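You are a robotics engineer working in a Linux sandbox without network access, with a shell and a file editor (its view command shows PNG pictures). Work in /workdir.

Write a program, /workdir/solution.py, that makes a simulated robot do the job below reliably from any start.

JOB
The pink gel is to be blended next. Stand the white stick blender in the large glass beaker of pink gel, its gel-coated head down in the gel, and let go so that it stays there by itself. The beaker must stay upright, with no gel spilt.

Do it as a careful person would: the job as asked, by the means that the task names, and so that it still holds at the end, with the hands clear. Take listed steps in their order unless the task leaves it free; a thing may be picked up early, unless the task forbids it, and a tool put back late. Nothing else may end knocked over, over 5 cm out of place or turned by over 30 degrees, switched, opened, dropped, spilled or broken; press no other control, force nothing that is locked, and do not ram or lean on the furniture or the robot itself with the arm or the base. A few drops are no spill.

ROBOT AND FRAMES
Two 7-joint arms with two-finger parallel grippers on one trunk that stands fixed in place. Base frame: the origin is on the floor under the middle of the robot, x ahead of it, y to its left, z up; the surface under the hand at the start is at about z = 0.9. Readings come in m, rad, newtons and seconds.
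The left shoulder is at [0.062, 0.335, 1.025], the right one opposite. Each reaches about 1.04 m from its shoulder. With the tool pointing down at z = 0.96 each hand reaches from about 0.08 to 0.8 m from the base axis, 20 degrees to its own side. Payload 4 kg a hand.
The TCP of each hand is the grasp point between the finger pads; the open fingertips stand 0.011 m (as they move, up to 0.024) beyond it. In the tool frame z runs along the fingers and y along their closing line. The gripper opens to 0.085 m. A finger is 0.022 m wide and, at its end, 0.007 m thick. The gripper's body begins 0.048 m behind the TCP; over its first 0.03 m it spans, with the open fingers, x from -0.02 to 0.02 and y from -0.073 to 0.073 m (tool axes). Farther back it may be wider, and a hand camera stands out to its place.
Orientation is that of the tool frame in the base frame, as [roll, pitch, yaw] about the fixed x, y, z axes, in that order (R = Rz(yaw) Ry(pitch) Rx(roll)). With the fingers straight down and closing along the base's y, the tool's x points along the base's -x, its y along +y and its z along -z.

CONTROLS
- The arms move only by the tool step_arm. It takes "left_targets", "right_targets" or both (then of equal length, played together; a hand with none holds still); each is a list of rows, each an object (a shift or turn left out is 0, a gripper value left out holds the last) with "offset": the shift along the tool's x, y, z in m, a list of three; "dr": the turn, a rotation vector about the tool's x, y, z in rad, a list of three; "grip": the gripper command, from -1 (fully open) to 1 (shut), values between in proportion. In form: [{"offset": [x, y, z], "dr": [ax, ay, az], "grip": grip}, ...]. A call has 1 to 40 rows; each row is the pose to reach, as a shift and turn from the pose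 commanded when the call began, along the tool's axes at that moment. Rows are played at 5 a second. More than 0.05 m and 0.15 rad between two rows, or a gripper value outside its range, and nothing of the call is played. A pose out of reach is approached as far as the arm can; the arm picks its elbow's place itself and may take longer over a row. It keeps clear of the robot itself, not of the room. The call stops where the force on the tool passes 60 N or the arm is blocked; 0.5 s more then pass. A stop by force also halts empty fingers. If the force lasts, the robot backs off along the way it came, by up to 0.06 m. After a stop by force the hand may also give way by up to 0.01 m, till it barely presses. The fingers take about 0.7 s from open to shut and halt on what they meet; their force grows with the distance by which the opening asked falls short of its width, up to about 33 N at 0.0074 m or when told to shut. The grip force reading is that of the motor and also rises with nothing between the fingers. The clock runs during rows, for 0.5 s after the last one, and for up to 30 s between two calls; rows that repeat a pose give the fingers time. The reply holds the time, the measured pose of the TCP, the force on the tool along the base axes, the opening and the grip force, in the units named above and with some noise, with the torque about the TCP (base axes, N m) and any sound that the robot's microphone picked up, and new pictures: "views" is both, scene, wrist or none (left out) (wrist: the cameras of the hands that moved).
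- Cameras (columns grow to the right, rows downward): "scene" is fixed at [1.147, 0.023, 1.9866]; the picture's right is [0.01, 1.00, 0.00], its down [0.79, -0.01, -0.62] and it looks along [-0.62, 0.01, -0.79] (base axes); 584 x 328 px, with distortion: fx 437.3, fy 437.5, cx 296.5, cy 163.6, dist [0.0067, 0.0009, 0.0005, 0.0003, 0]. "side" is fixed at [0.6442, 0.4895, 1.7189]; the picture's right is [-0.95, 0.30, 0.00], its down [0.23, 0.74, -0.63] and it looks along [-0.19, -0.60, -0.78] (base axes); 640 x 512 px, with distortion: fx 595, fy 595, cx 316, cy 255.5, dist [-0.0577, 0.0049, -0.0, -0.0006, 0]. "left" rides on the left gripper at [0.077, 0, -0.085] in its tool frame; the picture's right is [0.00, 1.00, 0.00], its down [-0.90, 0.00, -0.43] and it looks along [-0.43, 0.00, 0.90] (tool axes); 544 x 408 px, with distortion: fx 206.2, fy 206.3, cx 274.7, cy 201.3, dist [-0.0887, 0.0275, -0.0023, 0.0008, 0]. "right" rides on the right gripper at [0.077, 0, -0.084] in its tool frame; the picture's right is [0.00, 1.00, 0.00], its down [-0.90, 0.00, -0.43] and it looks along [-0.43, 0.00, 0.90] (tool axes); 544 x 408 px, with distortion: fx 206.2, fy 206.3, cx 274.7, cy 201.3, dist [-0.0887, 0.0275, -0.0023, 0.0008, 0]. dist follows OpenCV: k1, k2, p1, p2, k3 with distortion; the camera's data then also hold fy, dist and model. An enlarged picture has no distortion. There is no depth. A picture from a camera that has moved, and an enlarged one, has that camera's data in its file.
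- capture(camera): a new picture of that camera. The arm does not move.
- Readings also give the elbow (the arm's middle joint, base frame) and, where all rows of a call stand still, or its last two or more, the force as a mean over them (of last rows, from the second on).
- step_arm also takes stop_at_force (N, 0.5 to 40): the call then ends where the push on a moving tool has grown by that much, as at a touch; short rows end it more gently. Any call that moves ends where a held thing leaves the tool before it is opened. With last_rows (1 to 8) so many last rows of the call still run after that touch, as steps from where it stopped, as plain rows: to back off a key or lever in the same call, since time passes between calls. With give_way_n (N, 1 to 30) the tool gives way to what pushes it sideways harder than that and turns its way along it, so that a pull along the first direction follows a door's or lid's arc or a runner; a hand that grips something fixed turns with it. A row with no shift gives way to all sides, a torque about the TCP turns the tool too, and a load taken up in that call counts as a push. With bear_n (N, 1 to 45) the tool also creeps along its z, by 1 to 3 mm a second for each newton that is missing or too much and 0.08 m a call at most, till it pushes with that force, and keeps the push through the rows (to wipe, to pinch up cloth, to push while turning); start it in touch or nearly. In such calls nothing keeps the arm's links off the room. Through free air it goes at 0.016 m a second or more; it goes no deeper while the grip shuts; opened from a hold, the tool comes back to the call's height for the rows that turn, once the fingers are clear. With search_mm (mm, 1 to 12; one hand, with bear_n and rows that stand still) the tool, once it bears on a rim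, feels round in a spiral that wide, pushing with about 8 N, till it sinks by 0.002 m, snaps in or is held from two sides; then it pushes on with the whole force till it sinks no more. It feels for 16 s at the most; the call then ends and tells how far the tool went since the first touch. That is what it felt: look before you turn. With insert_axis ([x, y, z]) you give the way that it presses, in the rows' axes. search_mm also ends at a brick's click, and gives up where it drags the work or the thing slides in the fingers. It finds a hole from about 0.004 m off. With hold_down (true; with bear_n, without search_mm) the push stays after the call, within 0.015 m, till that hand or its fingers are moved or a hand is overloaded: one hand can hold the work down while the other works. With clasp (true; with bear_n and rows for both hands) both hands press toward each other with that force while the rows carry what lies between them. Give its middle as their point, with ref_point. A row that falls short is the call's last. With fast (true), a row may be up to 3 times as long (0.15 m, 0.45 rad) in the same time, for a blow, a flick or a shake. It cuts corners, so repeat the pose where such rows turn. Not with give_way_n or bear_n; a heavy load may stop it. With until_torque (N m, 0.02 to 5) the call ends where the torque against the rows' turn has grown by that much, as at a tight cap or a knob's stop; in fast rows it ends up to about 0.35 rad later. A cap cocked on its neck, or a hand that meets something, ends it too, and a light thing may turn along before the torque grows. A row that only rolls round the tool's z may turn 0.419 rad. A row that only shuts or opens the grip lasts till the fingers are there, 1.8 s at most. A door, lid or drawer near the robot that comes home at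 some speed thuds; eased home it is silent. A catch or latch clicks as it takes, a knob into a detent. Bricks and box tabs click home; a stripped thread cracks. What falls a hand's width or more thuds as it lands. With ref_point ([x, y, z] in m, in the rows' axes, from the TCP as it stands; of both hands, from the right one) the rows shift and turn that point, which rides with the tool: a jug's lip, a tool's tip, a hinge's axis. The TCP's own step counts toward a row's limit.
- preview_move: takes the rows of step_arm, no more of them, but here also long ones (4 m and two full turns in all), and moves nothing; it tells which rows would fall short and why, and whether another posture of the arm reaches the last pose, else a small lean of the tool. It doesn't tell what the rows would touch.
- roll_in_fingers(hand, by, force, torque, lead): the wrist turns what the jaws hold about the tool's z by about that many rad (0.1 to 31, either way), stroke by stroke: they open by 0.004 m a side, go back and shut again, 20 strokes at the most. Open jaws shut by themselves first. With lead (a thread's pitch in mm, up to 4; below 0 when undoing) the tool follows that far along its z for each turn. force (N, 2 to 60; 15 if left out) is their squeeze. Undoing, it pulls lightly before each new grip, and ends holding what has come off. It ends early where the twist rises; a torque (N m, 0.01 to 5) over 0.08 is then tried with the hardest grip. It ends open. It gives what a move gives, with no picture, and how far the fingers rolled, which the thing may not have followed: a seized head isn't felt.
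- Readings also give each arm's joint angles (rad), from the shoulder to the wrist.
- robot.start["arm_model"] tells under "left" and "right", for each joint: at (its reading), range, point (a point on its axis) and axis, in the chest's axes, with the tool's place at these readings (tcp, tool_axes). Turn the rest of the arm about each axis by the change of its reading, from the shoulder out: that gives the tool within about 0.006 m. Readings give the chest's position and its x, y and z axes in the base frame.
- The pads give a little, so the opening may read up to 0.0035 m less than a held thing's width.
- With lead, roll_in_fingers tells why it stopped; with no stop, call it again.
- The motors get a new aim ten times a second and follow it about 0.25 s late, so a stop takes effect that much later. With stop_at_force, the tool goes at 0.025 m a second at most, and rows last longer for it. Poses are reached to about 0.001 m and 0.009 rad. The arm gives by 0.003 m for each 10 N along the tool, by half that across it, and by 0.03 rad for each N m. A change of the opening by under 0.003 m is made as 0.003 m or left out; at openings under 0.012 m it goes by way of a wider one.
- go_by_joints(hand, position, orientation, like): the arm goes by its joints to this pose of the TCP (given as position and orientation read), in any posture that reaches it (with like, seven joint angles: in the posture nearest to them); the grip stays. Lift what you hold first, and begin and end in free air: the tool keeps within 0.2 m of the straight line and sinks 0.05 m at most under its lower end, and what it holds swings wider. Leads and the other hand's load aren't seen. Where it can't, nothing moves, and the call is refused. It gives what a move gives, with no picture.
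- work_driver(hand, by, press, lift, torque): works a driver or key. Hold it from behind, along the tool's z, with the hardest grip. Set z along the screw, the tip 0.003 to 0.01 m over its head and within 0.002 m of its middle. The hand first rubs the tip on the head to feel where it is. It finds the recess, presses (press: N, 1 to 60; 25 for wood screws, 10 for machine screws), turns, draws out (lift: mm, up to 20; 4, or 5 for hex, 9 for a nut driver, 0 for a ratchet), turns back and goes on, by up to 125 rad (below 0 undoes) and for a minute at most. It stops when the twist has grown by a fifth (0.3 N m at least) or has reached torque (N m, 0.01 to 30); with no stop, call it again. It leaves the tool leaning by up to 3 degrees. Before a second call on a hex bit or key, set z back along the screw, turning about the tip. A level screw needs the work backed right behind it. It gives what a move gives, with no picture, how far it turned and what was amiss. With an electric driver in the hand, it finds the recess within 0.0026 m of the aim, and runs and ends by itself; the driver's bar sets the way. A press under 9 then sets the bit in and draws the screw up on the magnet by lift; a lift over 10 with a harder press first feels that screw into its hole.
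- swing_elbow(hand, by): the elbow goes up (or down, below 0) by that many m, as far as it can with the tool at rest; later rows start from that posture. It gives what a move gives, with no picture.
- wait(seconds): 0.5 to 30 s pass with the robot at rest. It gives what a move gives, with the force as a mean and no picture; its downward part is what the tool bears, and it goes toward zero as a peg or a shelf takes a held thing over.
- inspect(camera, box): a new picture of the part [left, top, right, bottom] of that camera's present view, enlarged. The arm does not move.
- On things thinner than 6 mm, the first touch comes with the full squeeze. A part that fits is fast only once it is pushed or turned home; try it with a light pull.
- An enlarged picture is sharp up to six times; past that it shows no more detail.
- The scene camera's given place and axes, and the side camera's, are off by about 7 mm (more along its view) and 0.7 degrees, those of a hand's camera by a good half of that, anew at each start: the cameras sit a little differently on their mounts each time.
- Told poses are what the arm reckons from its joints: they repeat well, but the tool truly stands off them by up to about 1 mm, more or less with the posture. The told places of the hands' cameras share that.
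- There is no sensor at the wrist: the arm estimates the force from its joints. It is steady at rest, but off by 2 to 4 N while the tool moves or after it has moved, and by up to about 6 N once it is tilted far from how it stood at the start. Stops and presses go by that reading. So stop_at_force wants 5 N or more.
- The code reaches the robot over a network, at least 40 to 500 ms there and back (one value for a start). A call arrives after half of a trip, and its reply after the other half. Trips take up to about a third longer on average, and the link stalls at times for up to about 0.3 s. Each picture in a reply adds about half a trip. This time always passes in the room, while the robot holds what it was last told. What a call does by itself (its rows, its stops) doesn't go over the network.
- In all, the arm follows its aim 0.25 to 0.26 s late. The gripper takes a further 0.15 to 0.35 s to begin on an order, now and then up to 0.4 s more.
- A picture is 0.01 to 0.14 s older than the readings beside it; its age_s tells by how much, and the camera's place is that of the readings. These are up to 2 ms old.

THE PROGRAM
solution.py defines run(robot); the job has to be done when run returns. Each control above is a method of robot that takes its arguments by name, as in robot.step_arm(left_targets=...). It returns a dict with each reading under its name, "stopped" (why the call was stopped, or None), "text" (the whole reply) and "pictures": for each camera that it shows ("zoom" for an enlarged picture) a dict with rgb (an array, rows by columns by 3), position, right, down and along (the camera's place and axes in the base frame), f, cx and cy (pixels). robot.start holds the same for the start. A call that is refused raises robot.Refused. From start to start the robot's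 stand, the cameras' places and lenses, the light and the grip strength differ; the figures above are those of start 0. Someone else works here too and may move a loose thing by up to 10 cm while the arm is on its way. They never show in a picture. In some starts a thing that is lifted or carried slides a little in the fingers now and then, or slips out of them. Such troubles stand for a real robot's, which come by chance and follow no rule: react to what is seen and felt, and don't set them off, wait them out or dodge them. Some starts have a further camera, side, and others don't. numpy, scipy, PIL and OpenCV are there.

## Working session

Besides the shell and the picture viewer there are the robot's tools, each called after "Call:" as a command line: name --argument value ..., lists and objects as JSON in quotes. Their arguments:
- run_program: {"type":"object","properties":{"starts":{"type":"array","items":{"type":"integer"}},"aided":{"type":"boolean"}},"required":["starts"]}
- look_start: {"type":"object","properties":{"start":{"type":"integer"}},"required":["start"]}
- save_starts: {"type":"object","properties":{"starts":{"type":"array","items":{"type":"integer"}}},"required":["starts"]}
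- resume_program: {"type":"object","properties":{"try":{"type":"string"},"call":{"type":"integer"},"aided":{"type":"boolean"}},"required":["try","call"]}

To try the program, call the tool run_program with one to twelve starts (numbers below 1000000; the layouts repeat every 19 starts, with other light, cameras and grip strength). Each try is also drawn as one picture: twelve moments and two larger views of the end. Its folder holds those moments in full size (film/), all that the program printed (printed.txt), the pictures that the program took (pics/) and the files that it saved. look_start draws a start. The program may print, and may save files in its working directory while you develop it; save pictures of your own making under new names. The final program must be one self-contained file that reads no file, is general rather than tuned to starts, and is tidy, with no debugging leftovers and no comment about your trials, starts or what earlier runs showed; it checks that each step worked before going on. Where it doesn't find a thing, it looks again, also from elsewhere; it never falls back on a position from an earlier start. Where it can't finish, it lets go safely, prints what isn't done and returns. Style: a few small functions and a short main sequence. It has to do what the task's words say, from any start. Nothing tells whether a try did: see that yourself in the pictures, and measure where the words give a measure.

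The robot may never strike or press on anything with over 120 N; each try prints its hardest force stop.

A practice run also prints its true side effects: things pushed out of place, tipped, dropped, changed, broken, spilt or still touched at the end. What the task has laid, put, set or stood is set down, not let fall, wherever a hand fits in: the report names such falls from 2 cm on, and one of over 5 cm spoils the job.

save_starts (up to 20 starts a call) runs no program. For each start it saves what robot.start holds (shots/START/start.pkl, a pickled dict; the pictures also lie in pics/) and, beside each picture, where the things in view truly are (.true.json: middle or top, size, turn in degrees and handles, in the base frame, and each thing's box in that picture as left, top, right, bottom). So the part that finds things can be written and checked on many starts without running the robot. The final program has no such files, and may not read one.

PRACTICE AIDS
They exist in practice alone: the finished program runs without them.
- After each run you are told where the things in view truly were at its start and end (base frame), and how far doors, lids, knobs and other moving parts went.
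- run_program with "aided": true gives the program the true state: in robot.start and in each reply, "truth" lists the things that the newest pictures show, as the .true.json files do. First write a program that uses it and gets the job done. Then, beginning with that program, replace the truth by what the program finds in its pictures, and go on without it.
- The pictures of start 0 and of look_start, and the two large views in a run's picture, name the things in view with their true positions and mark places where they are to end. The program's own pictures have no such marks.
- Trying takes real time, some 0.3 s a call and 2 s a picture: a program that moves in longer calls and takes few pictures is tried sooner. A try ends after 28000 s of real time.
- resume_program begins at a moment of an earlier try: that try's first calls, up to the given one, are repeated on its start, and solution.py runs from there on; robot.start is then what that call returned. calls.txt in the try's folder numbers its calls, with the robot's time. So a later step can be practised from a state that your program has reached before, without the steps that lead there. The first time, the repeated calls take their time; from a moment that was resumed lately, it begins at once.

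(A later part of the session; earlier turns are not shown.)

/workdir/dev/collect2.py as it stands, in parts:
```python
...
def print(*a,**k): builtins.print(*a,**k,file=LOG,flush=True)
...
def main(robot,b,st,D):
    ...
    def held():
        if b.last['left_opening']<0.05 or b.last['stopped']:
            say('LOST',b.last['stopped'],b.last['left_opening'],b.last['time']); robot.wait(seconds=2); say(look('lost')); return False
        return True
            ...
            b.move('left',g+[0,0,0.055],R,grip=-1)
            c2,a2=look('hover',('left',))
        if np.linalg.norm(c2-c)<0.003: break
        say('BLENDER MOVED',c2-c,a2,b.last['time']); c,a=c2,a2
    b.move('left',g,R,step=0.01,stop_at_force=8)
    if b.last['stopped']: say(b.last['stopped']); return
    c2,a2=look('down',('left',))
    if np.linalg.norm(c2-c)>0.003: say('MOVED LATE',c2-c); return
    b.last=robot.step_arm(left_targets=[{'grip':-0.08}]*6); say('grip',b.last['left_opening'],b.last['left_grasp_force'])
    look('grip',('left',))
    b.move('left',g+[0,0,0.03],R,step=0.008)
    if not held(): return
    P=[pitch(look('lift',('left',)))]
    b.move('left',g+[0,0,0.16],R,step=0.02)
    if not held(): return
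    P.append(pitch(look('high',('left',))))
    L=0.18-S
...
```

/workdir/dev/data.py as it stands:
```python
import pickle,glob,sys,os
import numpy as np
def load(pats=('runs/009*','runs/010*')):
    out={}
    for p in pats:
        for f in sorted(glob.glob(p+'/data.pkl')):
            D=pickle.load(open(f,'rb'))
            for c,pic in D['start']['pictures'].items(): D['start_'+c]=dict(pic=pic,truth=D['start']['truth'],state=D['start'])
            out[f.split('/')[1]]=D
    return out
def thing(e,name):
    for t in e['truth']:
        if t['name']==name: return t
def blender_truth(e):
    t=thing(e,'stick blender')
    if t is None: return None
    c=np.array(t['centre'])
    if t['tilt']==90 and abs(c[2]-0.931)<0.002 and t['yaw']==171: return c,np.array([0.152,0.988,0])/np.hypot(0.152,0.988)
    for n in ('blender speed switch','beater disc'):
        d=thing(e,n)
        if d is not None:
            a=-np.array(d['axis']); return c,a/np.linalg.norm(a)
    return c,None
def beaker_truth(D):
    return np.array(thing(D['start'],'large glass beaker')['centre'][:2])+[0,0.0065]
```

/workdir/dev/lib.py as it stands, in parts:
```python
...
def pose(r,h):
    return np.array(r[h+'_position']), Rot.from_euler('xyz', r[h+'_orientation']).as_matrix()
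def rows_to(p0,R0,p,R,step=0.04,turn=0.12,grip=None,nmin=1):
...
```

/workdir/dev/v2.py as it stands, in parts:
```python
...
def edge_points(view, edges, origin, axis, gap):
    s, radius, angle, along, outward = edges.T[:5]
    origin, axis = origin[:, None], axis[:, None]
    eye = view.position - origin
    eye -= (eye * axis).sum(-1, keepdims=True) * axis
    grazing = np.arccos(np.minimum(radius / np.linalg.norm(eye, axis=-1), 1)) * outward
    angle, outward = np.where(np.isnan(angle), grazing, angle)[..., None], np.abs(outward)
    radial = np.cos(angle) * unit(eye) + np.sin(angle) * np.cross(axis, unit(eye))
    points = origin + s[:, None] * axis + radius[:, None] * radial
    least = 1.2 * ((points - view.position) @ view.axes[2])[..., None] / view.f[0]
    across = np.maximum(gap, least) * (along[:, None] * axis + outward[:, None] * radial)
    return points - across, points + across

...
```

View /workdir/pics/m1.png

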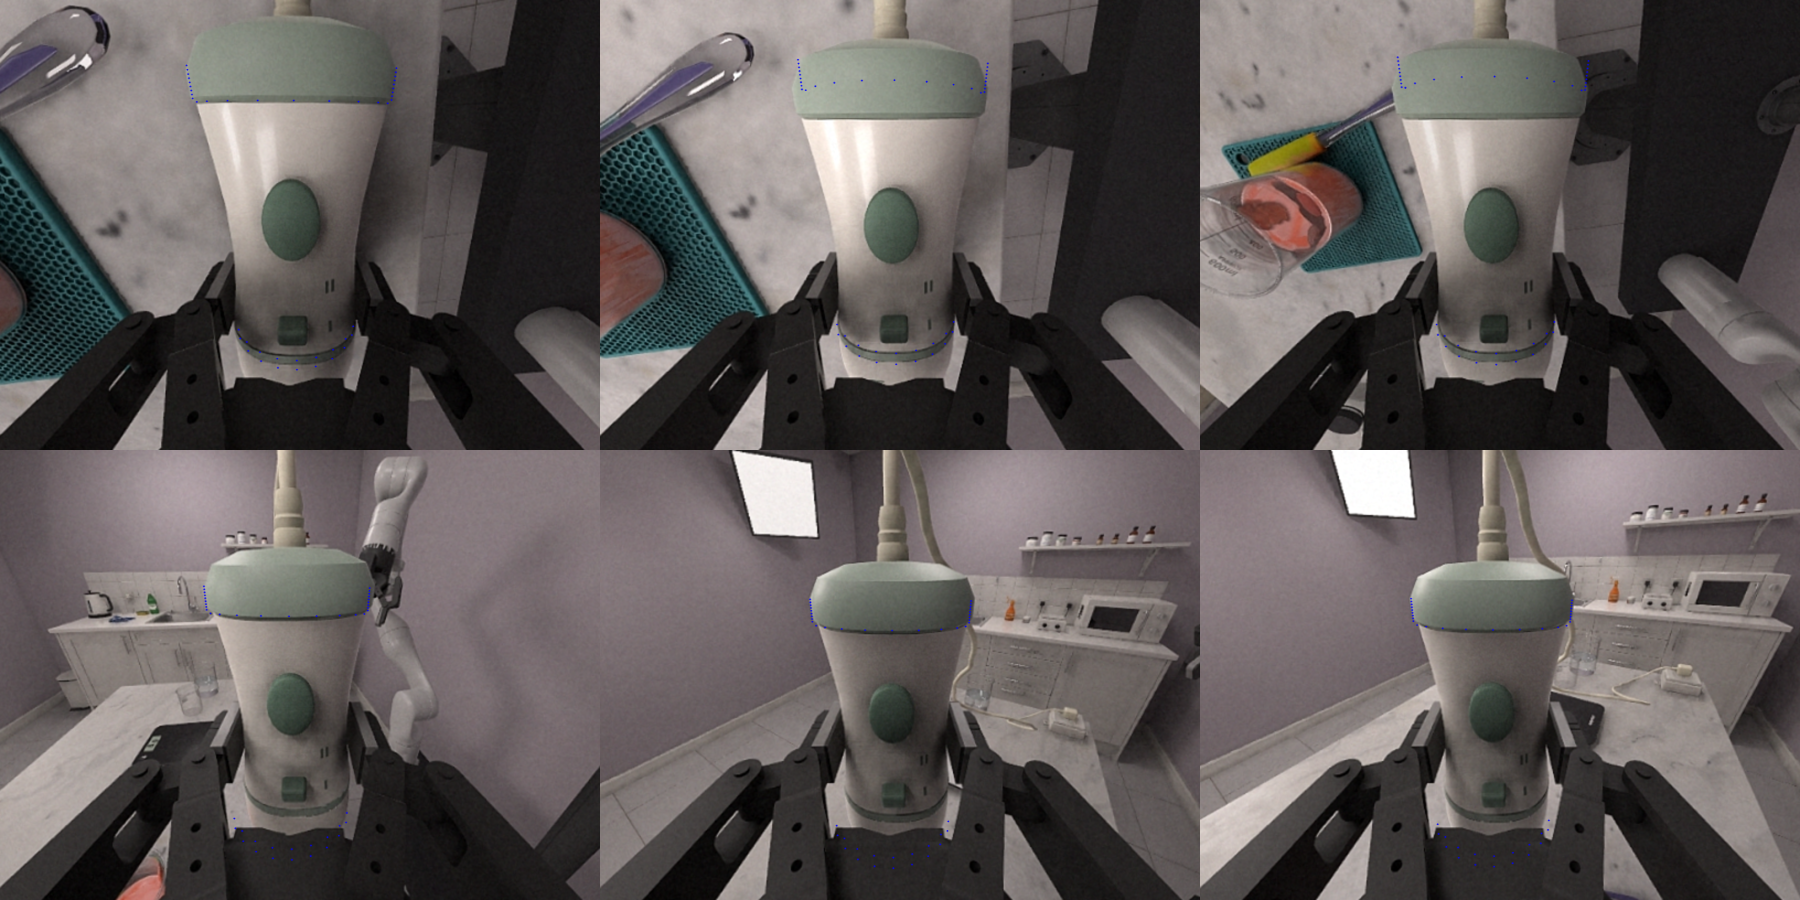

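```bash
cd /workdir && cat > dev/main.py <<'E'
"""Stands the stick blender in the beaker of pink gel.

The left hand takes the blender where it balances, turns it head down and sets it on the beaker's floor while the
right hand's camera watches. Both things are located by fitting their outlines to the pictures.
"""
import itertools
from collections import namedtuple

import cv2
import numpy as np
from numpy.linalg import norm
from scipy.optimize import least_squares
from scipy.spatial.transform import Rotation

UP = np.array([0.0, 0.0, 1.0])
TABLE = 0.9
MAT, FLOOR, RIM = TABLE + 0.006, TABLE + 0.010, TABLE + 0.133  # heights of the beaker's foot, inner floor and rim

# Stations along the blender's axis, from its middle toward its head, and its radius at such stations.
BUTTON, BALANCE, BULGE, HEAD, TIP = -0.117, -0.068, -0.045, 0.165, 0.18
RADIUS = 0.031
PROFILE = np.transpose([(-0.150, 0.030), (-0.120, 0.0268), (-0.103, 0.0263), (-0.076, 0.0282), (-0.055, 0.0305),
                        (-0.038, 0.0313), (-0.020, 0.0295), (0.0, 0.0245), (0.040, 0.0115), (0.044, 0.0058),
                        (0.140, 0.0058), (0.163, 0.029), (0.170, 0.0315)])
BITE = 0.005  # how far the TCP reaches past the blender's axis
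OPEN, SQUEEZE = -1.0, -0.05
LOOKOUTS = [(0.47, 0.16, 1.22, 0), (0.54, 0.24, 1.16, 80), (0.44, 0.20, 1.16, 160)]  # x, y, z, turn; for the left hand

Fit = namedtuple('Fit', 'origin axis score')


class Failed(Exception):
    """The job cannot go on."""


class Slipped(Exception):
    """The blender has left the fingers."""


def unit(v):
    return v / norm(v, axis=-1, keepdims=True)


def level(degrees):
    return np.array([np.cos(np.radians(degrees)), np.sin(np.radians(degrees)), 0.0])


def turned(axis, degrees):
    return Rotation.from_rotvec(axis * degrees, degrees=True).as_matrix()


def tool_axes(fingers, camera_side):
    z = unit(fingers)
    y = unit(np.cross(z, camera_side))
    return np.column_stack([np.cross(y, z), y, z])


def station(blender, s):
    return blender.origin + s * blender.axis


def lean(blender):
    """Degrees by which the blender is off standing straight on its head."""
    return np.degrees(np.arccos(min(-blender.axis[2], 1)))


# ---------------------------------------------------------------- cameras

class View:
    """An undistorted picture, as redness and lightness, with the camera that took it."""

    def __init__(self, picture, mount):
        self.f = np.array([picture['f'], picture.get('fy', picture['f'])])
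        self.centre = np.array([picture['cx'], picture['cy']])
        lens = np.vstack([np.column_stack([np.diag(self.f), self.centre]), UP])
        rgb = cv2.undistort(picture['rgb'], lens, np.array(picture.get('dist', np.zeros(5))))
        log = np.log(cv2.GaussianBlur(rgb.astype(np.float32), (0, 0), 0.7) + 8)
        self.light = log.mean(axis=2)
        self.red = log[..., 0] - log[..., 1]
        self.red -= np.median(self.red[self.light >= np.median(self.light)])
        self.told = np.array(picture['position']), np.array([picture[k] for k in ('right', 'down', 'along')])
        self.correct(mount)

    def correct(self, mount):
        """Applies the shift and turn by which the camera sits off its told place."""
        position, axes = self.told
        self.position = position + mount[:3] @ axes
        self.axes = Rotation.from_rotvec(mount[3:]).as_matrix() @ axes

    def project(self, points):
        local = (points - self.position) @ self.axes.T
        return local[..., :2] / np.maximum(local[..., 2:], 1e-3) * self.f + self.centre

    def on_level(self, pixels, z):
        rays = np.column_stack([(pixels - self.centre) / self.f, np.ones(len(pixels))]) @ self.axes
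        return self.position + rays * (z - self.position[2]) / np.minimum(rays[:, 2:], -1e-3)

    def sample(self, image, points):
        return cv2.remap(image, self.project(points).astype(np.float32), None, cv2.INTER_LINEAR, borderValue=np.nan)


def table_grain(view, grid):
    """The table's pattern as seen from above, and where it is in view."""
    light = np.nan_to_num(view.sample(view.light, grid))
    seen = cv2.erode((light > np.percentile(view.light, 75) - 0.8).astype(np.uint8), np.ones((9, 9)))
    return (cv2.GaussianBlur(light, (0, 0), 1.2) - cv2.GaussianBlur(light, (0, 0), 5)) * seen, seen


def table_matches(first, second, half=14, reach=22, cell=0.00125):
    """Pairs of pixels at which the two views show the same spot of the table."""
    x, y, _ = (first.position + second.position) / 2
    steps = np.arange(-240, 240) * cell
    grid = np.dstack(np.broadcast_arrays(x + steps, y + steps[:, None], TABLE))
    (a, seen_a), (b, seen_b) = table_grain(first, grid), table_grain(second, grid)
    wide = half + reach
    usable = np.pad(cv2.erode(seen_a & seen_b, np.ones((half, half)))[wide:-wide, wide:-wide], wide)
    corners = cv2.goodFeaturesToTrack(a, 500, 1e-4, 9, mask=usable, blockSize=9)
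    pairs = []
    for u, v in [] if corners is None else corners[:, 0].astype(int):
        likeness = cv2.matchTemplate(b[v - wide:v + wide + 1, u - wide:u + wide + 1],
                                     a[v - half:v + half + 1, u - half:u + half + 1], cv2.TM_CCOEFF_NORMED)
        _, best, _, peak = cv2.minMaxLoc(cv2.resize(likeness, None, fx=5, fy=5, interpolation=cv2.INTER_CUBIC))
        if best > 0.7:
            shift = ((np.array(peak) - 2) / 5 - reach) * cell
            pairs.append([first.project(grid[v, u]), second.project(grid[v, u] + [*shift, 0])])
    return np.reshape(pairs, (-1, 2, 2))


def mount_error(views):
    """The error of a hand camera's told place that makes its views of the table agree."""
    matches = [(a, b, table_matches(a, b)) for a, b in itertools.combinations(views, 2)]
    mount, usual = np.zeros(6), np.repeat([0.005, 0.008], 3)

    def misfits(mount, scale):
        for view in views:
            view.correct(mount)
        gaps = np.vstack([a.on_level(m[:, 0], TABLE) - b.on_level(m[:, 1], TABLE) for a, b, m in matches])
        return np.r_[gaps[:, :2].ravel() / scale, mount / usual]

    for scale, loss in ((0.004, 'cauchy'), (0.0015, 'cauchy'), (0.0008, 'arctan')):
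        mount = least_squares(misfits, mount, loss=loss, x_scale=usual, args=(scale,)).x
    return mount


# ---------------------------------------------------------------- outlines
# An edge of a round thing is a row: station, radius, degrees round from the camera (nan on the silhouette),
# the way across it (along the axis, outward), its channel, and the step expected there (0 for either sign).

RED, LIGHT = 0, 1


def sides(stations, channel, step, radius=None):
    return [(s, radius or np.interp(s, *PROFILE), np.nan, 0, side, channel, step) for s in stations for side in (1, -1)]


def ring(s, radius, across, channel, step, angles=range(-60, 61, 15)):
    return [(s, radius, angle, *across, channel, step) for angle in angles]


HANDLE_EDGES = (sides(np.linspace(-0.158, -0.152, 5), RED, -0.1, 0.0315) + ring(-0.150, 0.031, (1, 0), RED, -0.1)
                + sides(np.linspace(-0.145, -0.097, 7), LIGHT, 0)
                + ring(-0.058, 0.0305, (-1, 0), LIGHT, -0.3) + ring(-0.052, 0.0305, (1, 0), LIGHT, -0.3))
BODY_EDGES = (HANDLE_EDGES + sides(np.linspace(-0.045, 0.039, 8), LIGHT, 0)
              + ring(0.042, 0.009, (1, 0), LIGHT, 0.4, (-40, 0, 40)) + sides(np.linspace(0.06, 0.1, 5), LIGHT, -0.4))
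BLENDER_EDGES = BODY_EDGES + sides(np.linspace(0.164, 0.176, 7), RED, 0.2) + ring(TIP, 0.03, (1, 0), RED, 0.2)
GEL_EDGES = (sides(np.linspace(0.008, 0.063, 12), RED, 0.4, 0.0435)
             + ring(0.003, 0.0435, (-0.7, 0.7), RED, 0.4, range(-75, 76, 10))
             + ring(0.069, 0.043, (0.7, 0.7), RED, 0.4, range(120, 241, 15)))


def agreement(view, edges, origins, axes, gap):
    """For each pose, how well the picture shows the edges, sampled `gap` metres to either side of them."""
    s, radius, angle, along, outward, channel, expected = np.transpose(edges)
    origins, axes = origins[:, None], axes[:, None]
    eye = np.cross(axes, np.cross(view.position - origins, axes))
    grazing = outward * np.arccos(np.minimum(radius / norm(eye, axis=-1), 1))
    angle = np.where(np.isnan(angle), grazing, np.radians(angle))[..., None]
    radial = np.cos(angle) * unit(eye) + np.sin(angle) * np.cross(axes, unit(eye))
    points = origins + s[:, None] * axes + radius[:, None] * radial
    pixel = ((points - view.position) @ view.axes[2])[..., None] / view.f[0]
    across = np.maximum(gap, 1.2 * pixel) * (along[:, None] * axes + np.abs(outward)[:, None] * radial)
    red, light = (view.sample(c, points - across) - view.sample(c, points + across) for c in (view.red, view.light))
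    step = np.nan_to_num(np.where(channel == RED, red, light))
    return np.tanh(np.where(expected == 0, np.abs(step), step) / np.where(expected == 0, 0.4, expected)).mean(axis=1)


def fit(views, edges, place, guess, spread):
    """The pose that the views show best, by differential evolution; `place` turns parameters into poses."""
    def scores(cloud, gap):
        return np.mean([agreement(view, edges, *place(cloud), gap) for view in views], axis=0)

    random = np.random.default_rng(0)
    cloud = random.normal(guess, spread, (4000, len(guess)))
    for gap in np.geomspace(0.005, 0.001, 20):
        good = cloud[np.argsort(scores(cloud, gap))[-40:]]
        a, b, c = random.choice(good, (3, 300))
        cloud = np.vstack([good, a + random.uniform(0, 1, (300, 1)) * (b - c)])
    best = np.median(good, axis=0)[None]
    return Fit(*np.squeeze(place(best)), scores(best, 0.002)[0])


def at_height(xy, z):
    return np.insert(xy[..., :2], 2, z, axis=-1)


def lying(s):
    """Poses of the blender on the table, from x and y of its station s and its heading."""
    def place(p):
        axes = np.column_stack([np.cos(p[:, 2]), np.sin(p[:, 2]), np.zeros(len(p))])
        return at_height(p, TABLE + RADIUS) - s * axes, axes
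    return place


def pink_spots(view, z):
    _, _, stats, centres = cv2.connectedComponentsWithStats((view.red > 0.18).astype(np.uint8))
    spots = view.on_level(centres[1:][stats[1:, cv2.CC_STAT_AREA] > 60], z)[:, :2]
    return spots[norm(spots, axis=1) < 1.0]


def best_of(fits, least):
    return max((f for f in fits if f.score > least), key=lambda f: f.score, default=None)


def spot_blender(view):
    return best_of([fit([view], BLENDER_EDGES, lying(HEAD), [*head, 0], [0.008, 0.008, np.pi])
                    for head in pink_spots(view, TABLE + RADIUS)], 0.3)


def spot_beaker(view):
    def upright(p):
        return at_height(p, MAT), np.tile(UP, (len(p), 1))
    return best_of([fit([view], GEL_EDGES, upright, gel, [0.02, 0.02]) for gel in pink_spots(view, TABLE + 0.045)], 0.3)


def still_there(view, blender):
    """Whether a close view shows the blender's handle where it was."""
    grip = station(blender, BALANCE)
    now = fit([view], HANDLE_EDGES, lying(BALANCE), [*grip[:2], np.arctan2(*blender.axis[1::-1])], [0.008, 0.008, 0.06])
    return now.score > 0.3 and norm(station(now, BALANCE) - grip) < 0.005 and norm(now.axis - blender.axis) < 0.1


def button_roll(view, blender):
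    """Degrees about the lying blender's axis from straight up to its green button, or None if that isn't in view."""
    angles = np.arange(-150, 151, 3)
    normals = np.array([turned(blender.axis, angle) @ UP for angle in angles])
    points = np.array([station(blender, BUTTON + ds) + 0.028 * normals for ds in (-0.005, 0, 0.005)])
    facing = (unit(view.position - points[1]) * normals).sum(axis=1) > 0.2
    green = facing & (view.sample(view.red, points) < -0.13).all(axis=0)
    return np.median(angles[green]) if green.sum() > 1 else None


def in_fingers(view, edges, position, axes):
    """The held blender, which may have slid along and across the pads and swung about them."""
    def place(p):
        slide, creep, swing = p.T[..., None]
        axis = np.sin(swing) * axes[:, 2] - np.cos(swing) * axes[:, 0]
        return position + (slide - BALANCE) * axis + (creep - BITE) * axes[:, 2], axis
    return fit([view], edges, place, [0.005, 0.002, 0], [0.015, 0.006, 0.2])


def in_beaker(views, beaker):
    """The blender with its head on the beaker's floor."""
    def place(p):
        axis = unit(at_height(p[:, 2:], -1))
        return at_height(p, FLOOR) - TIP * axis, axis
    return fit(views, BODY_EDGES, place, [*beaker.origin[:2], 0, 0], [0.005, 0.005, 0.1, 0.1])


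# ---------------------------------------------------------------- the robot

class Rig:
    """The robot with its latest readings and the corrections of its cameras."""

    def __init__(self, robot):
        self.robot = robot
        self.readings = robot.start
        self.mounts = dict.fromkeys(robot.start['pictures'], np.zeros(6))
        self.taken_from = None  # the left hand's pose when it took the blender, for as long as it holds it

    def pose(self, hand='left'):
        return (np.array(self.readings[hand + '_position']),
                Rotation.from_euler('xyz', self.readings[hand + '_orientation']).as_matrix())

    def look(self, camera):
        return View(self.robot.capture(camera=camera)['pictures'][camera], self.mounts[camera])

    def zoom(self, camera, view, points):
        """An enlarged picture of the part of `view` that holds the points."""
        pixels, size = view.project(np.array(points)), view.red.shape[::-1]
        box = np.clip([pixels.min(axis=0) - 30, pixels.max(axis=0) + 30], 0, size).astype(int)
        picture = self.robot.inspect(camera=camera, box=box.ravel().tolist())['pictures']['zoom']
        return View(picture, self.mounts[camera])

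    def play(self, hand, rows, **options):
        self.readings = self.robot.step_arm(**{hand + '_targets': rows}, **options)
        if self.taken_from and self.readings['left_opening'] < 0.048:
            raise Slipped

    def move(self, hand, position, axes, step=0.04, turn=0.13, **options):
        """A straight move in rows of that length and turn; tells whether the hand got there."""
        while True:
            here, now = self.pose(hand)
            shift, spin = now.T @ (position - here), Rotation.from_matrix(now.T @ axes).as_rotvec()
            count = int(max(norm(shift) / step, norm(spin) / turn)) + 1
            shares = np.arange(1, min(count, 40) + 1) / count
            self.play(hand, [{'offset': list(shift * k), 'dr': list(spin * k)} for k in shares], **options)
            reached, facing = self.pose(hand)
            if self.readings['stopped'] or norm(reached - here - now @ shift * shares[-1]) > 0.008:
                return False
            if count <= 40:
                return norm(facing - axes) < 0.07

    def go(self, position, axes, step=0.025, turn=0.1):
        """A move of the left hand that has to succeed."""
        if not self.move('left', position, axes, step, turn):
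            raise Failed(f"the left hand did not get to {np.round(position, 2)} ({self.readings['stopped']})")

    def feel(self, position, axes, step=0.005):
        """A slow move of the left hand that ends at a touch; tells whether there was one."""
        return not self.move('left', position, axes, step, stop_at_force=7)


# ---------------------------------------------------------------- steps

def lookout_views(rig, hand):
    mirror = 1 if hand == 'left' else -1
    for x, y, z, turn in LOOKOUTS:
        rig.move(hand, np.array([x, mirror * y, z]), tool_axes(-UP, -level(mirror * turn)))
        yield rig.look(hand)


def park_right(rig):
    """Keeps the right hand clear of the blender and its cord."""
    if not rig.move('right', np.array([0.25, -0.33, 1.28]), tool_axes(0.5 * level(30) - UP, -level(30))):
        raise Failed('the right hand could not get out of the way')


def calibrate(rig, hand):
    views = [View(rig.robot.start['pictures'][hand], np.zeros(6)), *lookout_views(rig, hand)]
    rig.mounts[hand] = mount_error(views)
    return views


def search(rig, spot, name, known=()):
    """Tries the known views, then the cameras as they stand, then the left hand's from its lookouts."""
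    standing = (rig.look(camera) for camera in sorted(rig.mounts))
    for view in itertools.chain(known, standing, lookout_views(rig, 'left')):
        if found := spot(view):
            return found
    raise Failed(f'the {name} was not found')


def survey(rig, blender):
    """Looks at the lying blender from right above until it is where the hand expected it."""
    for _ in range(5):
        rig.go(station(blender, BALANCE) + 0.17 * UP, tool_axes(-UP, -blender.axis), 0.04, 0.13)
        view = rig.look('left')
        expected, blender = blender, search(rig, spot_blender, 'blender', [view])
        if all(norm(station(blender, s) - station(expected, s)) < 0.015 for s in (BALANCE, TIP)):
            return blender, view
    raise Failed('the blender does not lie still')


def find_button(rig, blender, view):
    """The blender's roll, seen from above or else from either side; None if the button is underneath."""
    position, axes = rig.pose()
    roll = button_roll(view, blender)
    for side in (0.18, -0.18, 0) if roll is None else ():
        rig.move('left', position + side * axes[:, 1], axes)
        roll = button_roll(rig.look('left'), blender) if roll is None else roll
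    return roll


def close_on(rig, blender, position, axes):
    """Puts the open fingers round the blender and shuts them, unless it has moved or is touched on the way."""
    for back in (0.06, 0):
        if rig.feel(position - back * axes[:, 2], axes) or not still_there(rig.look('left'), blender):
            return False
    rig.play('left', [{'grip': SQUEEZE}] * 6)
    return 0.055 < rig.readings['left_opening'] < 0.066


def let_go(rig):
    """Opens the fingers slowly and draws them straight back."""
    rig.taken_from = None
    grip = 1 - 2 * rig.readings['left_opening'] / 0.085
    rig.play('left', [{'grip': g} for g in np.linspace(max(grip, OPEN), OPEN, 6).tolist() + [OPEN] * 2])
    position, axes = rig.pose()
    rig.go(position - 0.12 * axes[:, 2], axes, 0.015)


def roll_controls_up(rig, blender, roll, beaker):
    """Rolls the blender a stroke along the table, toward where its switch and button are clear of the pads."""
    grip, aside = station(blender, BULGE), np.sign(roll) * np.cross(blender.axis, UP)
    cramped = norm((beaker.origin - grip)[:2]) < 0.17
    first, last = (0 if cramped and (beaker.origin - grip) @ aside * side > 0 else 22 * side for side in (1, -1))
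    before, after = (turned(blender.axis, np.sign(roll) * a) @ tool_axes(-UP, -blender.axis) for a in (first, last))
    rig.go(grip - 0.17 * before[:, 2], before)
    if close_on(rig, blender, grip - 0.004 * before[:, 2], before):
        rig.move('left', grip - RADIUS * np.radians(first - last) * aside - 0.004 * after[:, 2], after, turn=0.05)
    let_go(rig)


def lifts_level(rig, position, axes):
    """Lifts the gripped blender a little and tells whether it hangs level and deep enough in the fingers."""
    rig.taken_from = position, axes
    rig.go(position + 0.03 * UP, axes, 0.008)
    held = in_fingers(rig.look('left'), HANDLE_EDGES, *rig.pose())
    return abs(held.axis[2]) < 0.1 and rig.pose()[0][2] - station(held, BALANCE)[2] < 0.008


def set_down(rig):
    """Lays the level blender back where it was taken."""
    position, axes = rig.taken_from
    rig.go(position + 0.03 * UP, axes)
    rig.feel(position, axes, 0.003)


def pick_up(rig, blender, beaker):
    for _ in range(8):
        blender, view = survey(rig, blender)
        roll = find_button(rig, blender, view)
        if roll is not None and abs(roll) > 35:
            roll_controls_up(rig, blender, roll, beaker)
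            continue
        position, axes = station(blender, BALANCE) - BITE * UP, tool_axes(-UP, -blender.axis)
        if close_on(rig, blender, position, axes):
            if lifts_level(rig, position, axes):
                return
            set_down(rig)
        let_go(rig)
    raise Failed('the blender could not be gripped well')


def raising_poses(position, axes):
    """From level to head down, with the head above the height of the beaker's rim all the way."""
    return [(at_height(position, RIM + height), turned(axes[:, 1], pitch) @ axes)
            for pitch, height in ((0, 0.065), (45, 0.24), (90, 0.305))]


def watch(rig, beaker, edges):
    """The beaker and the held blender, seen by the right hand's camera, from elsewhere if it has to be."""
    for heading in (45, 35, 55):
        toward = level(heading)
        rig.move('right', at_height(beaker.origin - 0.34 * toward, 1.3), tool_axes(1.2 * toward - UP, -toward))
        position, axes = rig.pose()
        view = rig.look('right')
        if seen := spot_beaker(view):
            view = rig.zoom('right', view, [seen.origin, position + 0.11 * UP, position - 0.25 * axes[:, 0]])
            blender = in_fingers(view, edges, position, axes)
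            if blender.score > 0.3:
                return spot_beaker(view) or seen, blender
    raise Failed('the beaker and the held blender were not both seen')


def straight_at(rig, blender, tip):
    """The hand's pose that holds the blender straight up with its tip at that point."""
    position, axes = rig.pose()
    righting = Rotation.align_vectors([-UP], [blender.axis])[0].as_matrix()
    return tip + righting @ (position - station(blender, TIP)), righting @ axes


def lower_into(rig, beaker):
    """Centres the head over the beaker and lowers it until it rests, straight, on the beaker's floor."""
    rig.go(at_height(beaker.origin, rig.pose()[0][2]), tool_axes(level(-60), UP))
    touched = False
    for _ in range(12):
        in_gel = rig.pose()[0][2] < RIM + TIP - BALANCE
        beaker, blender = watch(rig, beaker, BODY_EDGES if in_gel else BLENDER_EDGES)
        tip = station(blender, TIP)
        off = norm((tip - beaker.origin)[:2])
        if touched and tip[2] < FLOOR + 0.006 and off < 0.008 and lean(blender) < 1.5:
            return beaker
        if off > (0.015 if tip[2] < RIM - 0.02 else 0.004) or tip[2] > RIM + 0.035:
            if tip[2] < RIM + 0.015:
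                rig.feel(*straight_at(rig, blender, at_height(tip, RIM + 0.025)))
            else:
                rig.go(*straight_at(rig, blender, at_height(beaker.origin, RIM + 0.025)), 0.015, 0.05)
            touched = False
        else:
            touched = (rig.feel(*straight_at(rig, blender, at_height(beaker.origin, FLOOR + 0.012)))
                       or rig.feel(rig.pose()[0] - 0.024 * UP, rig.pose()[1], 0.002))
    raise Failed("the head did not come to rest on the beaker's floor")


def stands(rig, beaker):
    """Whether the hands' cameras show the blender up in the beaker, and the beaker upright."""
    views = [rig.look('left'), rig.look('right')]
    beaker = best_of(filter(None, map(spot_beaker, views)), 0.3)
    if not beaker:
        return False
    blender = in_beaker(views, beaker)
    return blender.score > 0.3 and lean(blender) < 25 and norm((station(blender, TIP) - beaker.origin)[:2]) < 0.02


def give_up(rig):
    """Lays a blender that is still held back on the table."""
    if rig.taken_from:
        position, axes = rig.pose()
        poses = [pose for pose in raising_poses(*rig.taken_from) if pose[1][2, 2] < axes[2, 2] + 0.3]
        rig.feel(at_height(position, poses[-1][0][2]), axes)
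        park_right(rig)
        for pose in reversed(poses):
            rig.go(*pose)
        set_down(rig)
        let_go(rig)


def run(robot):
    rig = Rig(robot)
    try:
        calibrate(rig, 'right')
        park_right(rig)
        known = calibrate(rig, 'left')[::-1]
        for _ in range(4):
            beaker = search(rig, spot_beaker, 'beaker', known)
            try:
                pick_up(rig, search(rig, spot_blender, 'blender', known), beaker)
                for pose in raising_poses(*rig.taken_from):
                    rig.go(*pose)
                beaker = lower_into(rig, beaker)
            except Slipped:
                print('The blender slipped out of the fingers.')
            let_go(rig)
            done = stands(rig, beaker)
            park_right(rig)
            if done:
                return print('Done: the blender stands in the gel.')
            known = ()
        raise Failed('it did not stay there')
    except (Failed, robot.Refused) as why:
        print(f'Not done: the blender does not stand in the beaker, because {why}.')
        give_up(rig)
E
cat > /tmp/t.py <<'E'
import sys,time; sys.path.insert(0,'dev')
from main import *
import main
from data import *
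Z=np.zeros(6)
def allfits(f,v):
    old=main.best_of; main.best_of=lambda fits,l: sorted(fits,key=lambda f:-f.score)
    try: return f(v)
    finally: main.best_of=old
t0=time.time()
for n in range(19):
    S=pickle.load(open(f'shots/{n}/start.pkl','rb'))
    import json
    T={}
    for f in glob.glob(f'shots/{n}/pics/*.true.json'):
        for t in json.load(open(f))['things']: T[t['name']]=t
    c=np.array(T['stick blender']['centre']); K=np.array(T['large glass beaker']['centre'])+[0,0.0065,0]
    o=[]
    for cam in ('left','right','scene','side'):
        if cam not in S['pictures']: continue
        v=View(S['pictures'][cam],Z)
        fb=allfits(spot_blender,v); fk=allfits(spot_beaker,v)
        o.append(cam[:2]+' B '+' '.join('%.2f(%d)'%(f.score,norm(f.origin-c)*1e3) for f in fb[:2])+' K '+' '.join('%.2f(%d)'%(f.score,norm((f.origin-K)[:2])*1e3) for f in fk[:2]))
    print(n,' | '.join(o))
print(time.time()-t0)
E
python3 /tmp/t.py
```

```text
0 le B 0.42(7) 0.27(314) K 0.58(7) 0.10(330) | ri B 0.50(6) 0.23(290) K 0.39(32) 0.10(302) | sc B 0.46(11) 0.25(219) K 0.41(27) 0.41(26) | si B 0.47(3) 0.22(135) K 0.59(1) 0.09(291)
1 le B 0.39(3) 0.30(375) K 0.41(3) 0.08(320) | ri B 0.51(2) 0.28(319) K 0.32(11) 0.10(304) | sc B 0.54(11) 0.19(185) K 0.33(48) 0.08(319) | si B 0.39(5) 0.24(141) K 0.63(5) 0.22(72)
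2 le B 0.42(5) 0.33(353) K 0.46(5) 0.09(317) | ri B 0.46(7) 0.22(106) K 0.34(1) 0.10(319) | sc B 0.45(23) 0.24(122) K 0.65(24) 0.08(280) | si B 0.57(4) 0.20(184) K 0.38(8) 0.09(308)
3 le B 0.54(3) 0.26(283) K 0.62(4) 0.11(321) | ri B 0.50(3) 0.22(103) K 0.35(12) 0.10(325) | sc B 0.41(7) 0.21(160) K 0.62(4) 0.09(313) | si B 0.47(5) 0.29(21) K 0.53(4) 0.23(65)
4 le B 0.53(1) 0.25(91) K 0.46(3) 0.10(323) | ri B 0.58(6) 0.27(275) K 0.27(14) 0.10(297) | sc B 0.52(13) 0.21(114) K 0.41(16) 0.10(311) | si B 0.52(10) 0.21(105) K 0.59(7) 0.11(311)
5 le B 0.48(6) 0.29(392) K 0.55(5) 0.10(321) | ri B 0.52(2) 0.28(227) K 0.43(5) 0.10(305) | sc B 0.43(14) 0.21(364) K 0.61(14) 0.10(308) | si B 0.52(4) 0.21(73) K 0.58(4) 0.09(327)
6 le B 0.42(5) 0.26(337) K 0.58(4) 0.09(320) | ri B 0.43(2) 0.24(250) K 0.38(5) 0.09(309) | sc B 0.53(7) 0.18(141) K 0.39(33) 0.08(323) | si B 0.42(5) 0.20(353) K 0.60(4) 0.08(292)
7 le B 0.46(7) 0.28(366) K 0.54(5) 0.11(324) | ri B 0.50(8) 0.29(247) K 0.27(26) 0.10(297) | sc B 0.41(25) 0.21(377) K 0.62(25) 0.10(296) | si B 0.54(2) 0.21(77) K 0.56(4) 0.08(333)
8 le B 0.49(6) 0.26(379) K 0.52(6) 0.11(325) | ri B 0.58(1) 0.23(220) K 0.44(7) 0.10(306) | sc B 0.44(3) 0.22(183) K 0.63(1) 0.10(317) | si B 0.54(9) 0.19(303) K 0.41(2) 0.08(318)
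9 le B 0.55(4) 0.26(216) K 0.48(5) 0.12(316) | ri B 0.52(8) 0.25(264) K 0.36(11) 0.10(293) | sc B 0.51(15) 0.24(124) K 0.45(16) 0.10(281) | si B 0.51(7) 0.21(165) K 0.54(9) 0.09(331)
10 le B 0.43(5) 0.29(403) K 0.43(7) 0.11(320) | ri B 0.50(5) 0.27(251) K 0.32(10) 0.09(304) | sc B 0.56(4) 0.24(72) K 0.32(48) 0.32(48) | si B 0.45(4) 0.19(72) K 0.57(4) 0.10(316)
11 le B 0.46(4) 0.23(306) K 0.43(6) 0.10(329) | ri B 0.54(8) 0.25(253) K 0.32(18) 0.10(294) | sc B 0.37(24) 0.21(373) K 0.64(21) 0.25(70) | si B 0.51(1) 0.23(209) K 0.37(7) 0.37(37)
12 le B 0.53(3) 0.24(189) K 0.38(6) 0.11(324) | ri B 0.53(4) 0.21(272) K 0.42(8) 0.09(302) | sc B 0.53(12) 0.21(37) K 0.39(51) 0.38(19) | si B 0.50(15) 0.22(151) K 0.61(14) 0.09(319)
13 le B 0.51(3) 0.28(322) K 0.41(8) 0.11(323) | ri B 0.49(8) 0.25(88) K 0.45(7) 0.09(297) | sc B 0.53(9) 0.21(83) K 0.36(36) 0.32(9) | si B 0.56(12) 0.22(193) K 0.58(5) 0.09(304)
14 le B 0.53(8) 0.27(379) K 0.55(5) 0.11(319) | ri B 0.50(9) 0.27(341) K 0.27(13) 0.10(296) | sc B 0.37(27) 0.24(88) K 0.64(22) 0.22(94) | si B 0.57(2) 0.19(128) K 0.65(1) 0.08(322)
15 le B 0.49(4) 0.25(196) K 0.41(5) 0.11(320) | ri B 0.55(4) 0.21(305) K 0.34(33) 0.10(298) | sc B 0.55(11) 0.22(242) K 0.48(9) 0.08(320) | si B 0.45(1) 0.24(74) K 0.59(3) 0.10(320)
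16 le B 0.47(1) 0.27(380) K 0.56(3) 0.10(324) | ri B 0.51(2) 0.23(357) K 0.31(28) 0.10(306) | sc B 0.55(4) 0.23(25) K 0.32(50) 0.32(50) | si B 0.53(7) 0.23(182) K 0.62(4) 0.10(315)
17 le B 0.49(6) 0.25(200) K 0.36(9) 0.11(320) | ri B 0.46(4) 0.22(350) K 0.32(11) 0.09(304) | sc B 0.42(19) 0.20(331) K 0.46(20) 0.10(300) | si B 0.49(2) 0.18(158) K 0.59(5) 0.08(332)
18 le B 0.47(5) 0.27(371) K 0.47(5) 0.10(319) | ri B 0.49(4) 0.27(256) K 0.47(4) 0.10(301) | sc B 0.53(2) 0.27(6) K 0.34(20) 0.26(62) | si B 0.51(22) 0.16(205) K 0.64(13) 0.10(295)
66.9669508934021
```

```bash
cd /workdir && python3 - <<'E'
s=open('dev/main.py').read()
s=s.replace("""    def scores(cloud, gap):
        return""","""    def scores(edges, cloud, gap):
        return""").replace("np.argsort(scores(cloud, gap))","np.argsort(scores(edges, cloud, gap))").replace("scores(best, 0.002)[0])","scores([edge for edge in edges if edge[-1]], best, 0.002)[0])")
open('dev/main.py','w').write(s)
E
python3 /tmp/t.py | awk 'NR%3==1' | cut -c1-220
cat > /tmp/t2.py <<'E'
import sys,time; sys.path.insert(0,'dev')
from main import *
import main
from data import *
DD=load(); M=pickle.load(open('/tmp/M.pkl','rb'))
for n,D in DD.items():
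    V=lambda k: View(D[k]['pic'],M[n][k.split('_')[1]])
    c,a=blender_truth(D['survey_left']); t=np.cross(UP,a); K=beaker_truth(D)
    v=V('survey_left'); b=spot_blender(v); d=station(b,BALANCE)-c-BALANCE*a
    o=['sv %.1f %.1f %.1f s%.2f roll %s'%(d@a*1e3,d@t*1e3,np.degrees(b.axis@t),b.score,button_roll(v,b))]
    for k in ('hover_left','down_left'):
        grip=station(b,BALANCE)
        f=fit([V(k)], HANDLE_EDGES, lying(BALANCE), [*grip[:2], np.arctan2(*b.axis[1::-1])], [0.008, 0.008, 0.06]); d=station(f,BALANCE)-grip
        o.append('%s %.1f %.1f %.1f s%.2f'%(k[:2],d@a*1e3,d@t*1e3,np.degrees(f.axis@t),f.score))
    k=spot_beaker(V('overz_right')); f=in_beaker([V('end_left'),V('end_right')],k)
    ce=np.array(thing(D['end_left'],'stick blender')['centre'])
    o.append('K %.1f %.1f s%.2f end %s lean %.1f s%.2f'%(*(k.origin[:2]-K)*1e3,k.score,np.round((f.origin-ce)*1e3,1),lean(f),f.score))
    print(n[4:],' | '.join(o)); o=[]
    for k,E in (('grip_left',HANDLE_EDGES),('lift_left',HANDLE_EDGES),('overz_right',BLENDER_EDGES),('rim_right',BLENDER_EDGES),('bottomz_right',BODY_EDGES)):
        e=D[k]; c,a=blender_truth(e); st=e['state']
        P,R=np.array(st['left_position']),Rotation.from_euler('xyz',st['left_orientation']).as_matrix()
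        f=in_fingers(V(k),E,P,R); s=BALANCE if k.endswith('left') else TIP
        d=R.T@(station(f,s)-c-s*a)
        o.append('%s %.1f %.1f %.1f a%.1f s%.2f'%(k[:2],*d*1e3,np.degrees((f.axis-a)@R[:,2]),f.score))
    print('      ',' | '.join(o))
E
python3 /tmp/t2.py
```

```text
0 le B 0.37(7) 0.25(314) K 0.58(7) 0.10(330) | ri B 0.49(6) 0.17(290) K 0.39(32) 0.10(302) | sc B 0.39(11) 0.29(219) K 0.41(27) 0.41(26) | si B 0.37(3) 0.24(135) K 0.59(1) 0.09(291)
3 le B 0.49(3) 0.29(283) K 0.62(4) 0.11(321) | ri B 0.50(3) 0.25(103) K 0.35(12) 0.10(325) | sc B 0.30(7) 0.21(160) K 0.62(4) 0.09(313) | si B 0.38(5) 0.30(21) K 0.53(4) 0.23(65)
6 le B 0.37(5) 0.23(337) K 0.58(4) 0.09(320) | ri B 0.44(2) 0.27(250) K 0.38(5) 0.09(309) | sc B 0.43(7) 0.18(141) K 0.39(33) 0.08(323) | si B 0.32(5) 0.26(353) K 0.60(4) 0.08(292)
9 le B 0.50(4) 0.29(216) K 0.48(5) 0.12(316) | ri B 0.50(8) 0.23(264) K 0.36(11) 0.10(293) | sc B 0.47(15) 0.26(124) K 0.45(16) 0.10(281) | si B 0.50(7) 0.19(165) K 0.54(9) 0.09(331)
12 le B 0.48(3) 0.26(189) K 0.38(6) 0.11(324) | ri B 0.50(4) 0.11(272) K 0.42(8) 0.09(302) | sc B 0.46(12) 0.23(37) K 0.39(51) 0.38(19) | si B 0.43(15) 0.24(151) K 0.61(14) 0.09(319)
15 le B 0.44(4) 0.28(196) K 0.41(5) 0.11(320) | ri B 0.54(4) 0.18(305) K 0.34(33) 0.10(298) | sc B 0.48(11) 0.25(242) K 0.48(9) 0.08(320) | si B 0.34(1) 0.30(74) K 0.59(3) 0.10(320)
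18 le B 0.42(5) 0.18(371) K 0.47(5) 0.10(319) | ri B 0.46(4) 0.24(256) K 0.47(4) 0.10(301) | sc B 0.42(2) 0.23(6) K 0.34(20) 0.26(62) | si B 0.47(22) 0.15(205) K 0.64(13) 0.10(295)
start0 sv -0.2 1.4 -0.1 s0.55 roll 0.0 | ho 0.6 0.4 0.1 s0.67 | do 0.6 1.7 1.7 s0.49 | K 2.1 2.1 s0.57 end [-1.6 -1.3 -0. ] lean 0.6 s0.45
       gr 1.9 0.1 6.0 a6.1 s0.46 | li 1.4 0.2 6.3 a5.2 s0.43 | ov 1.7 1.5 0.4 a0.1 s0.55 | ri 1.8 1.1 1.1 a0.1 s0.46 | bo 1.9 1.2 -4.5 a-0.6 s0.45
start6 sv -0.1 -1.3 -0.4 s0.54 roll 0.0 | ho 1.1 0.7 0.1 s0.69 | do 1.6 2.2 1.4 s0.52 | K 0.5 -0.6 s0.53 end [ 1.7  0.3 -0. ] lean 1.0 s0.46
       gr 0.4 -0.2 -2.3 a-1.1 s0.31 | li -0.2 -0.5 -3.2 a0.1 s0.39 | ov 3.4 2.2 2.0 a-0.1 s0.50 | ri 3.0 2.4 1.2 a-0.4 s0.42 | bo 3.1 1.4 -1.7 a-0.7 s0.43
start9 sv -0.4 -0.4 -0.1 s0.60 roll 0.0 | ho 0.4 0.6 0.3 s0.70 | do 1.4 1.3 1.3 s0.58 | K 1.0 -0.1 s0.54 end [ 0.2 -2.  -0. ] lean 0.8 s0.38
       gr 2.0 0.1 8.5 a5.3 s0.47 | li -1.0 -0.5 -0.9 a-2.1 s0.50 | ov 2.6 -1.5 1.5 a0.0 s0.58 | ri 1.2 -0.8 1.9 a-0.0 s0.53 | bo 1.7 -1.5 -1.7 a-0.5 s0.61
start1 sv -0.6 0.7 -0.0 s0.43 roll -1.5 | ho 1.1 0.7 0.2 s0.59 | do 1.5 2.7 2.6 s0.48 | K 0.6 3.1 s0.53 end [-1.  -0.4 -0. ] lean 0.9 s0.47
       gr -0.7 0.1 -3.7 a-2.6 s0.30 | li 2.9 0.5 6.2 a3.7 s0.40 | ov 1.8 -0.6 -1.1 a-0.3 s0.50 | ri 1.2 1.0 -0.0 a-0.2 s0.45 | bo 1.7 -0.7 -6.7 a-1.0 s0.50
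start14 sv -1.6 0.1 -0.2 s0.61 roll -1.5 | ho 0.4 0.3 -0.2 s0.67 | do 0.4 1.4 0.7 s0.55 | K 0.3 0.6 s0.53 end [-0.2 -1.8 -0. ] lean 0.6 s0.39
       gr 3.5 0.1 9.2 a5.6 s0.42 | li 2.9 -0.0 8.2 a2.6 s0.36 | ov 1.6 1.3 1.3 a0.5 s0.50 | ri 3.1 1.6 1.4 a-0.0 s0.39 | bo 2.3 1.1 -3.0 a-0.5 s0.46
start17 sv -0.2 -0.6 -0.1 s0.56 roll 0.0 | ho 0.9 0.9 0.3 s0.66 | do 1.3 2.0 1.7 s0.51 | K 1.1 0.9 s0.51 end [ 0.8 -1.5 -0. ] lean 0.9 s0.52
       gr -1.6 -0.4 -1.4 a-1.3 s0.37 | li -0.6 -0.4 -1.6 a0.3 s0.40 | ov 2.2 1.2 1.5 a-0.1 s0.50 | ri 1.8 1.2 1.5 a-0.4 s0.40 | bo 1.7 1.2 -2.1 a-0.5 s0.46
start7 sv -0.4 0.8 -0.3 s0.57 roll 0.0 | ho 0.1 0.6 -0.1 s0.69 | do 0.3 2.2 1.0 s0.54 | K 0.6 1.5 s0.56 end [-1.1 -1.  -0. ] lean 1.1 s0.49
       gr 0.5 0.4 -1.1 a-0.2 s0.42 | li 4.4 1.1 5.3 a4.9 s0.28 | ov 1.2 3.6 1.6 a0.0 s0.48 | ri 1.7 3.2 2.6 a-0.0 s0.43 | bo 3.1 3.0 -4.2 a-0.9 s0.41
```

```bash
cd /workdir && cat > /tmp/t3.py <<'E'
import sys,time,json; sys.path.insert(0,'dev')
from main import *
import main
from data import *
Z=np.zeros(6)
def allfits(f,v):
    old=main.best_of; main.best_of=lambda fits,l: sorted(fits,key=lambda f:-f.score)
    try: return f(v)
    finally: main.best_of=old
G={'capside':[e for e in BLENDER_EDGES if e[-1]==-0.1 and e[3]==0],'capring':[e for e in BLENDER_EDGES if e[-1]==-0.1 and e[3]],'band':[e for e in BLENDER_EDGES if e[-1]==-0.3],'cone':[e for e in BLENDER_EDGES if e[-1]==0.4],'shaft':[e for e in BLENDER_EDGES if e[-1]==-0.4],'head':[e for e in BLENDER_EDGES if e[-1]==0.2],'free':[e for e in BLENDER_EDGES if e[-1]==0]}
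R={True:[],False:[]}
for n in range(19):
    S=pickle.load(open(f'shots/{n}/start.pkl','rb'))
    T={}
    for f in glob.glob(f'shots/{n}/pics/*.true.json'):
        for t in json.load(open(f))['things']: T[t['name']]=t
    c=np.array(T['stick blender']['centre'])
    for cam in S['pictures']:
        v=View(S['pictures'][cam],Z)
        for f in allfits(spot_blender,v):
            ok=norm(f.origin-c)<0.035 and f.axis[1]>0.98
            R[bool(ok)].append([agreement(v,g,f.origin[None],f.axis[None],0.002)[0] for g in G.values()])
np.set_printoptions(precision=2,suppress=True)
print(list(G))
for k in R:
    A=np.array(R[k]); print(k,len(A)); print(np.percentile(A,[0,5,50,95,100],axis=0)); h=(A[:,0]*10+A[:,1]*9+A[:,2]*18)/37; print('handle',np.percentile(h,[0,5,50,95,100])); h=(A[:,0]*10+A[:,1]*9)/19; print('cap',np.percentile(h,[0,5,50,95,100]))
E
python3 /tmp/t3.py
cat > /tmp/t4.py <<'E'
import sys,time; sys.path.insert(0,'dev')
from main import *
import main
from data import *
DD=load(); M=pickle.load(open('/tmp/M.pkl','rb'))
def inf(view, edges, position, axes):
    def place(p):
        slide, creep, swing, side = p.T[..., None]
        axis = np.sin(swing) * axes[:, 2] - np.cos(swing) * axes[:, 0]
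        return position + (slide - BALANCE) * axis + (creep - BITE) * axes[:, 2]+side*axes[:,1], axis
    return fit([view], edges, place, [0.0, 0.005, 0,0], [0.005, 0.004, 0.1,0.002])
for n,D in DD.items():
    V=lambda k: View(D[k]['pic'],M[n][k.split('_')[1]]); o=[]
    for k in ('down_left','grip_left','lift_left','high_left'):
        e=D[k]; c,a=blender_truth(e); st=e['state']
        P,R=np.array(st['left_position']),Rotation.from_euler('xyz',st['left_orientation']).as_matrix()
        f=inf(V(k),HANDLE_EDGES,P,R); s=BALANCE
        d=R.T@(station(f,s)-c-s*a)
        o.append('%s %4.1f %4.1f %4.1f a%4.1f s%.2f'%(k[:2],*d*1e3,np.degrees((f.axis-a)@R[:,2]),f.score))
    print(n[4:],' | '.join(o))
E
python3 /tmp/t4.py
```

```text
['capside', 'capring', 'band', 'cone', 'shaft', 'head', 'free']
True 76
[[-0.1   0.04  0.28  0.21 -0.19  0.23  0.42]
 [-0.02  0.24  0.42  0.38 -0.01  0.3   0.51]
 [ 0.23  0.42  0.61  0.67  0.3   0.46  0.61]
 [ 0.51  0.56  0.72  0.85  0.64  0.57  0.76]
 [ 0.57  0.62  0.76  0.86  0.7   0.58  0.78]]
handle [0.15 0.28 0.46 0.59 0.62]
cap [0.02 0.12 0.34 0.48 0.55]
False 97
[[-0.09 -0.08 -0.08 -0.18 -0.17  0.01  0.02]
 [-0.01 -0.04 -0.02 -0.04 -0.04  0.03  0.06]
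 [ 0.16  0.01  0.05  0.04  0.14  0.43  0.21]
 [ 0.66  0.14  0.34  0.78  0.45  0.67  0.54]
 [ 0.82  0.37  0.72  0.98  0.7   0.75  0.62]]
handle [-0.04  0.01  0.11  0.26  0.37]
cap [-0.07 -0.01  0.1   0.38  0.44]
start0 do  1.7  1.9 -2.3 a-0.0 s0.38 | gr -0.0  2.9  0.1 a 0.9 s0.50 | li  0.2  3.8  0.1 a-0.2 s0.53 | hi  1.8 -0.1  6.4 a 4.3 s0.47
start6 do  1.5 -0.2 -1.6 a 0.3 s0.33 | gr -1.3  0.9  0.4 a 0.9 s0.52 | li -1.0  1.0 -1.2 a 2.1 s0.46 | hi -0.7 -1.0 -1.7 a-0.3 s0.41
start9 do  3.0 -0.1 -3.4 a-0.9 s0.38 | gr -0.2  0.9 -0.9 a 0.5 s0.48 | li -1.2 -0.5 -0.7 a-1.4 s0.50 | hi -0.2 -0.9 -0.5 a 0.5 s0.54
start1 do  2.0  1.5 -2.7 a-1.7 s0.40 | gr  2.5  1.1 -2.8 a 0.2 s0.35 | li -0.2  3.3 -0.7 a 1.0 s0.54 | hi  1.3  1.2 -1.9 a-0.3 s0.49
start14 do -0.2  1.0 -0.3 a-3.5 s0.42 | gr  0.5  2.4  1.9 a 0.3 s0.49 | li  1.4  1.4  0.6 a-0.1 s0.56 | hi  1.5  2.3  1.6 a 2.8 s0.49
start17 do  0.8  0.2 -1.6 a-1.7 s0.44 | gr -0.3  1.2  0.3 a 1.0 s0.58 | li -0.4  1.5 -0.1 a 1.4 s0.58 | hi -1.0  0.1 -0.4 a-1.6 s0.40
start7 do  1.2  1.0 -2.7 a-2.4 s0.43 | gr  0.9  2.3 -0.5 a 1.3 s0.51 | li  0.7  1.2 -2.6 a-0.5 s0.47 | hi  1.4  0.3 -1.6 a-1.4 s0.46
```

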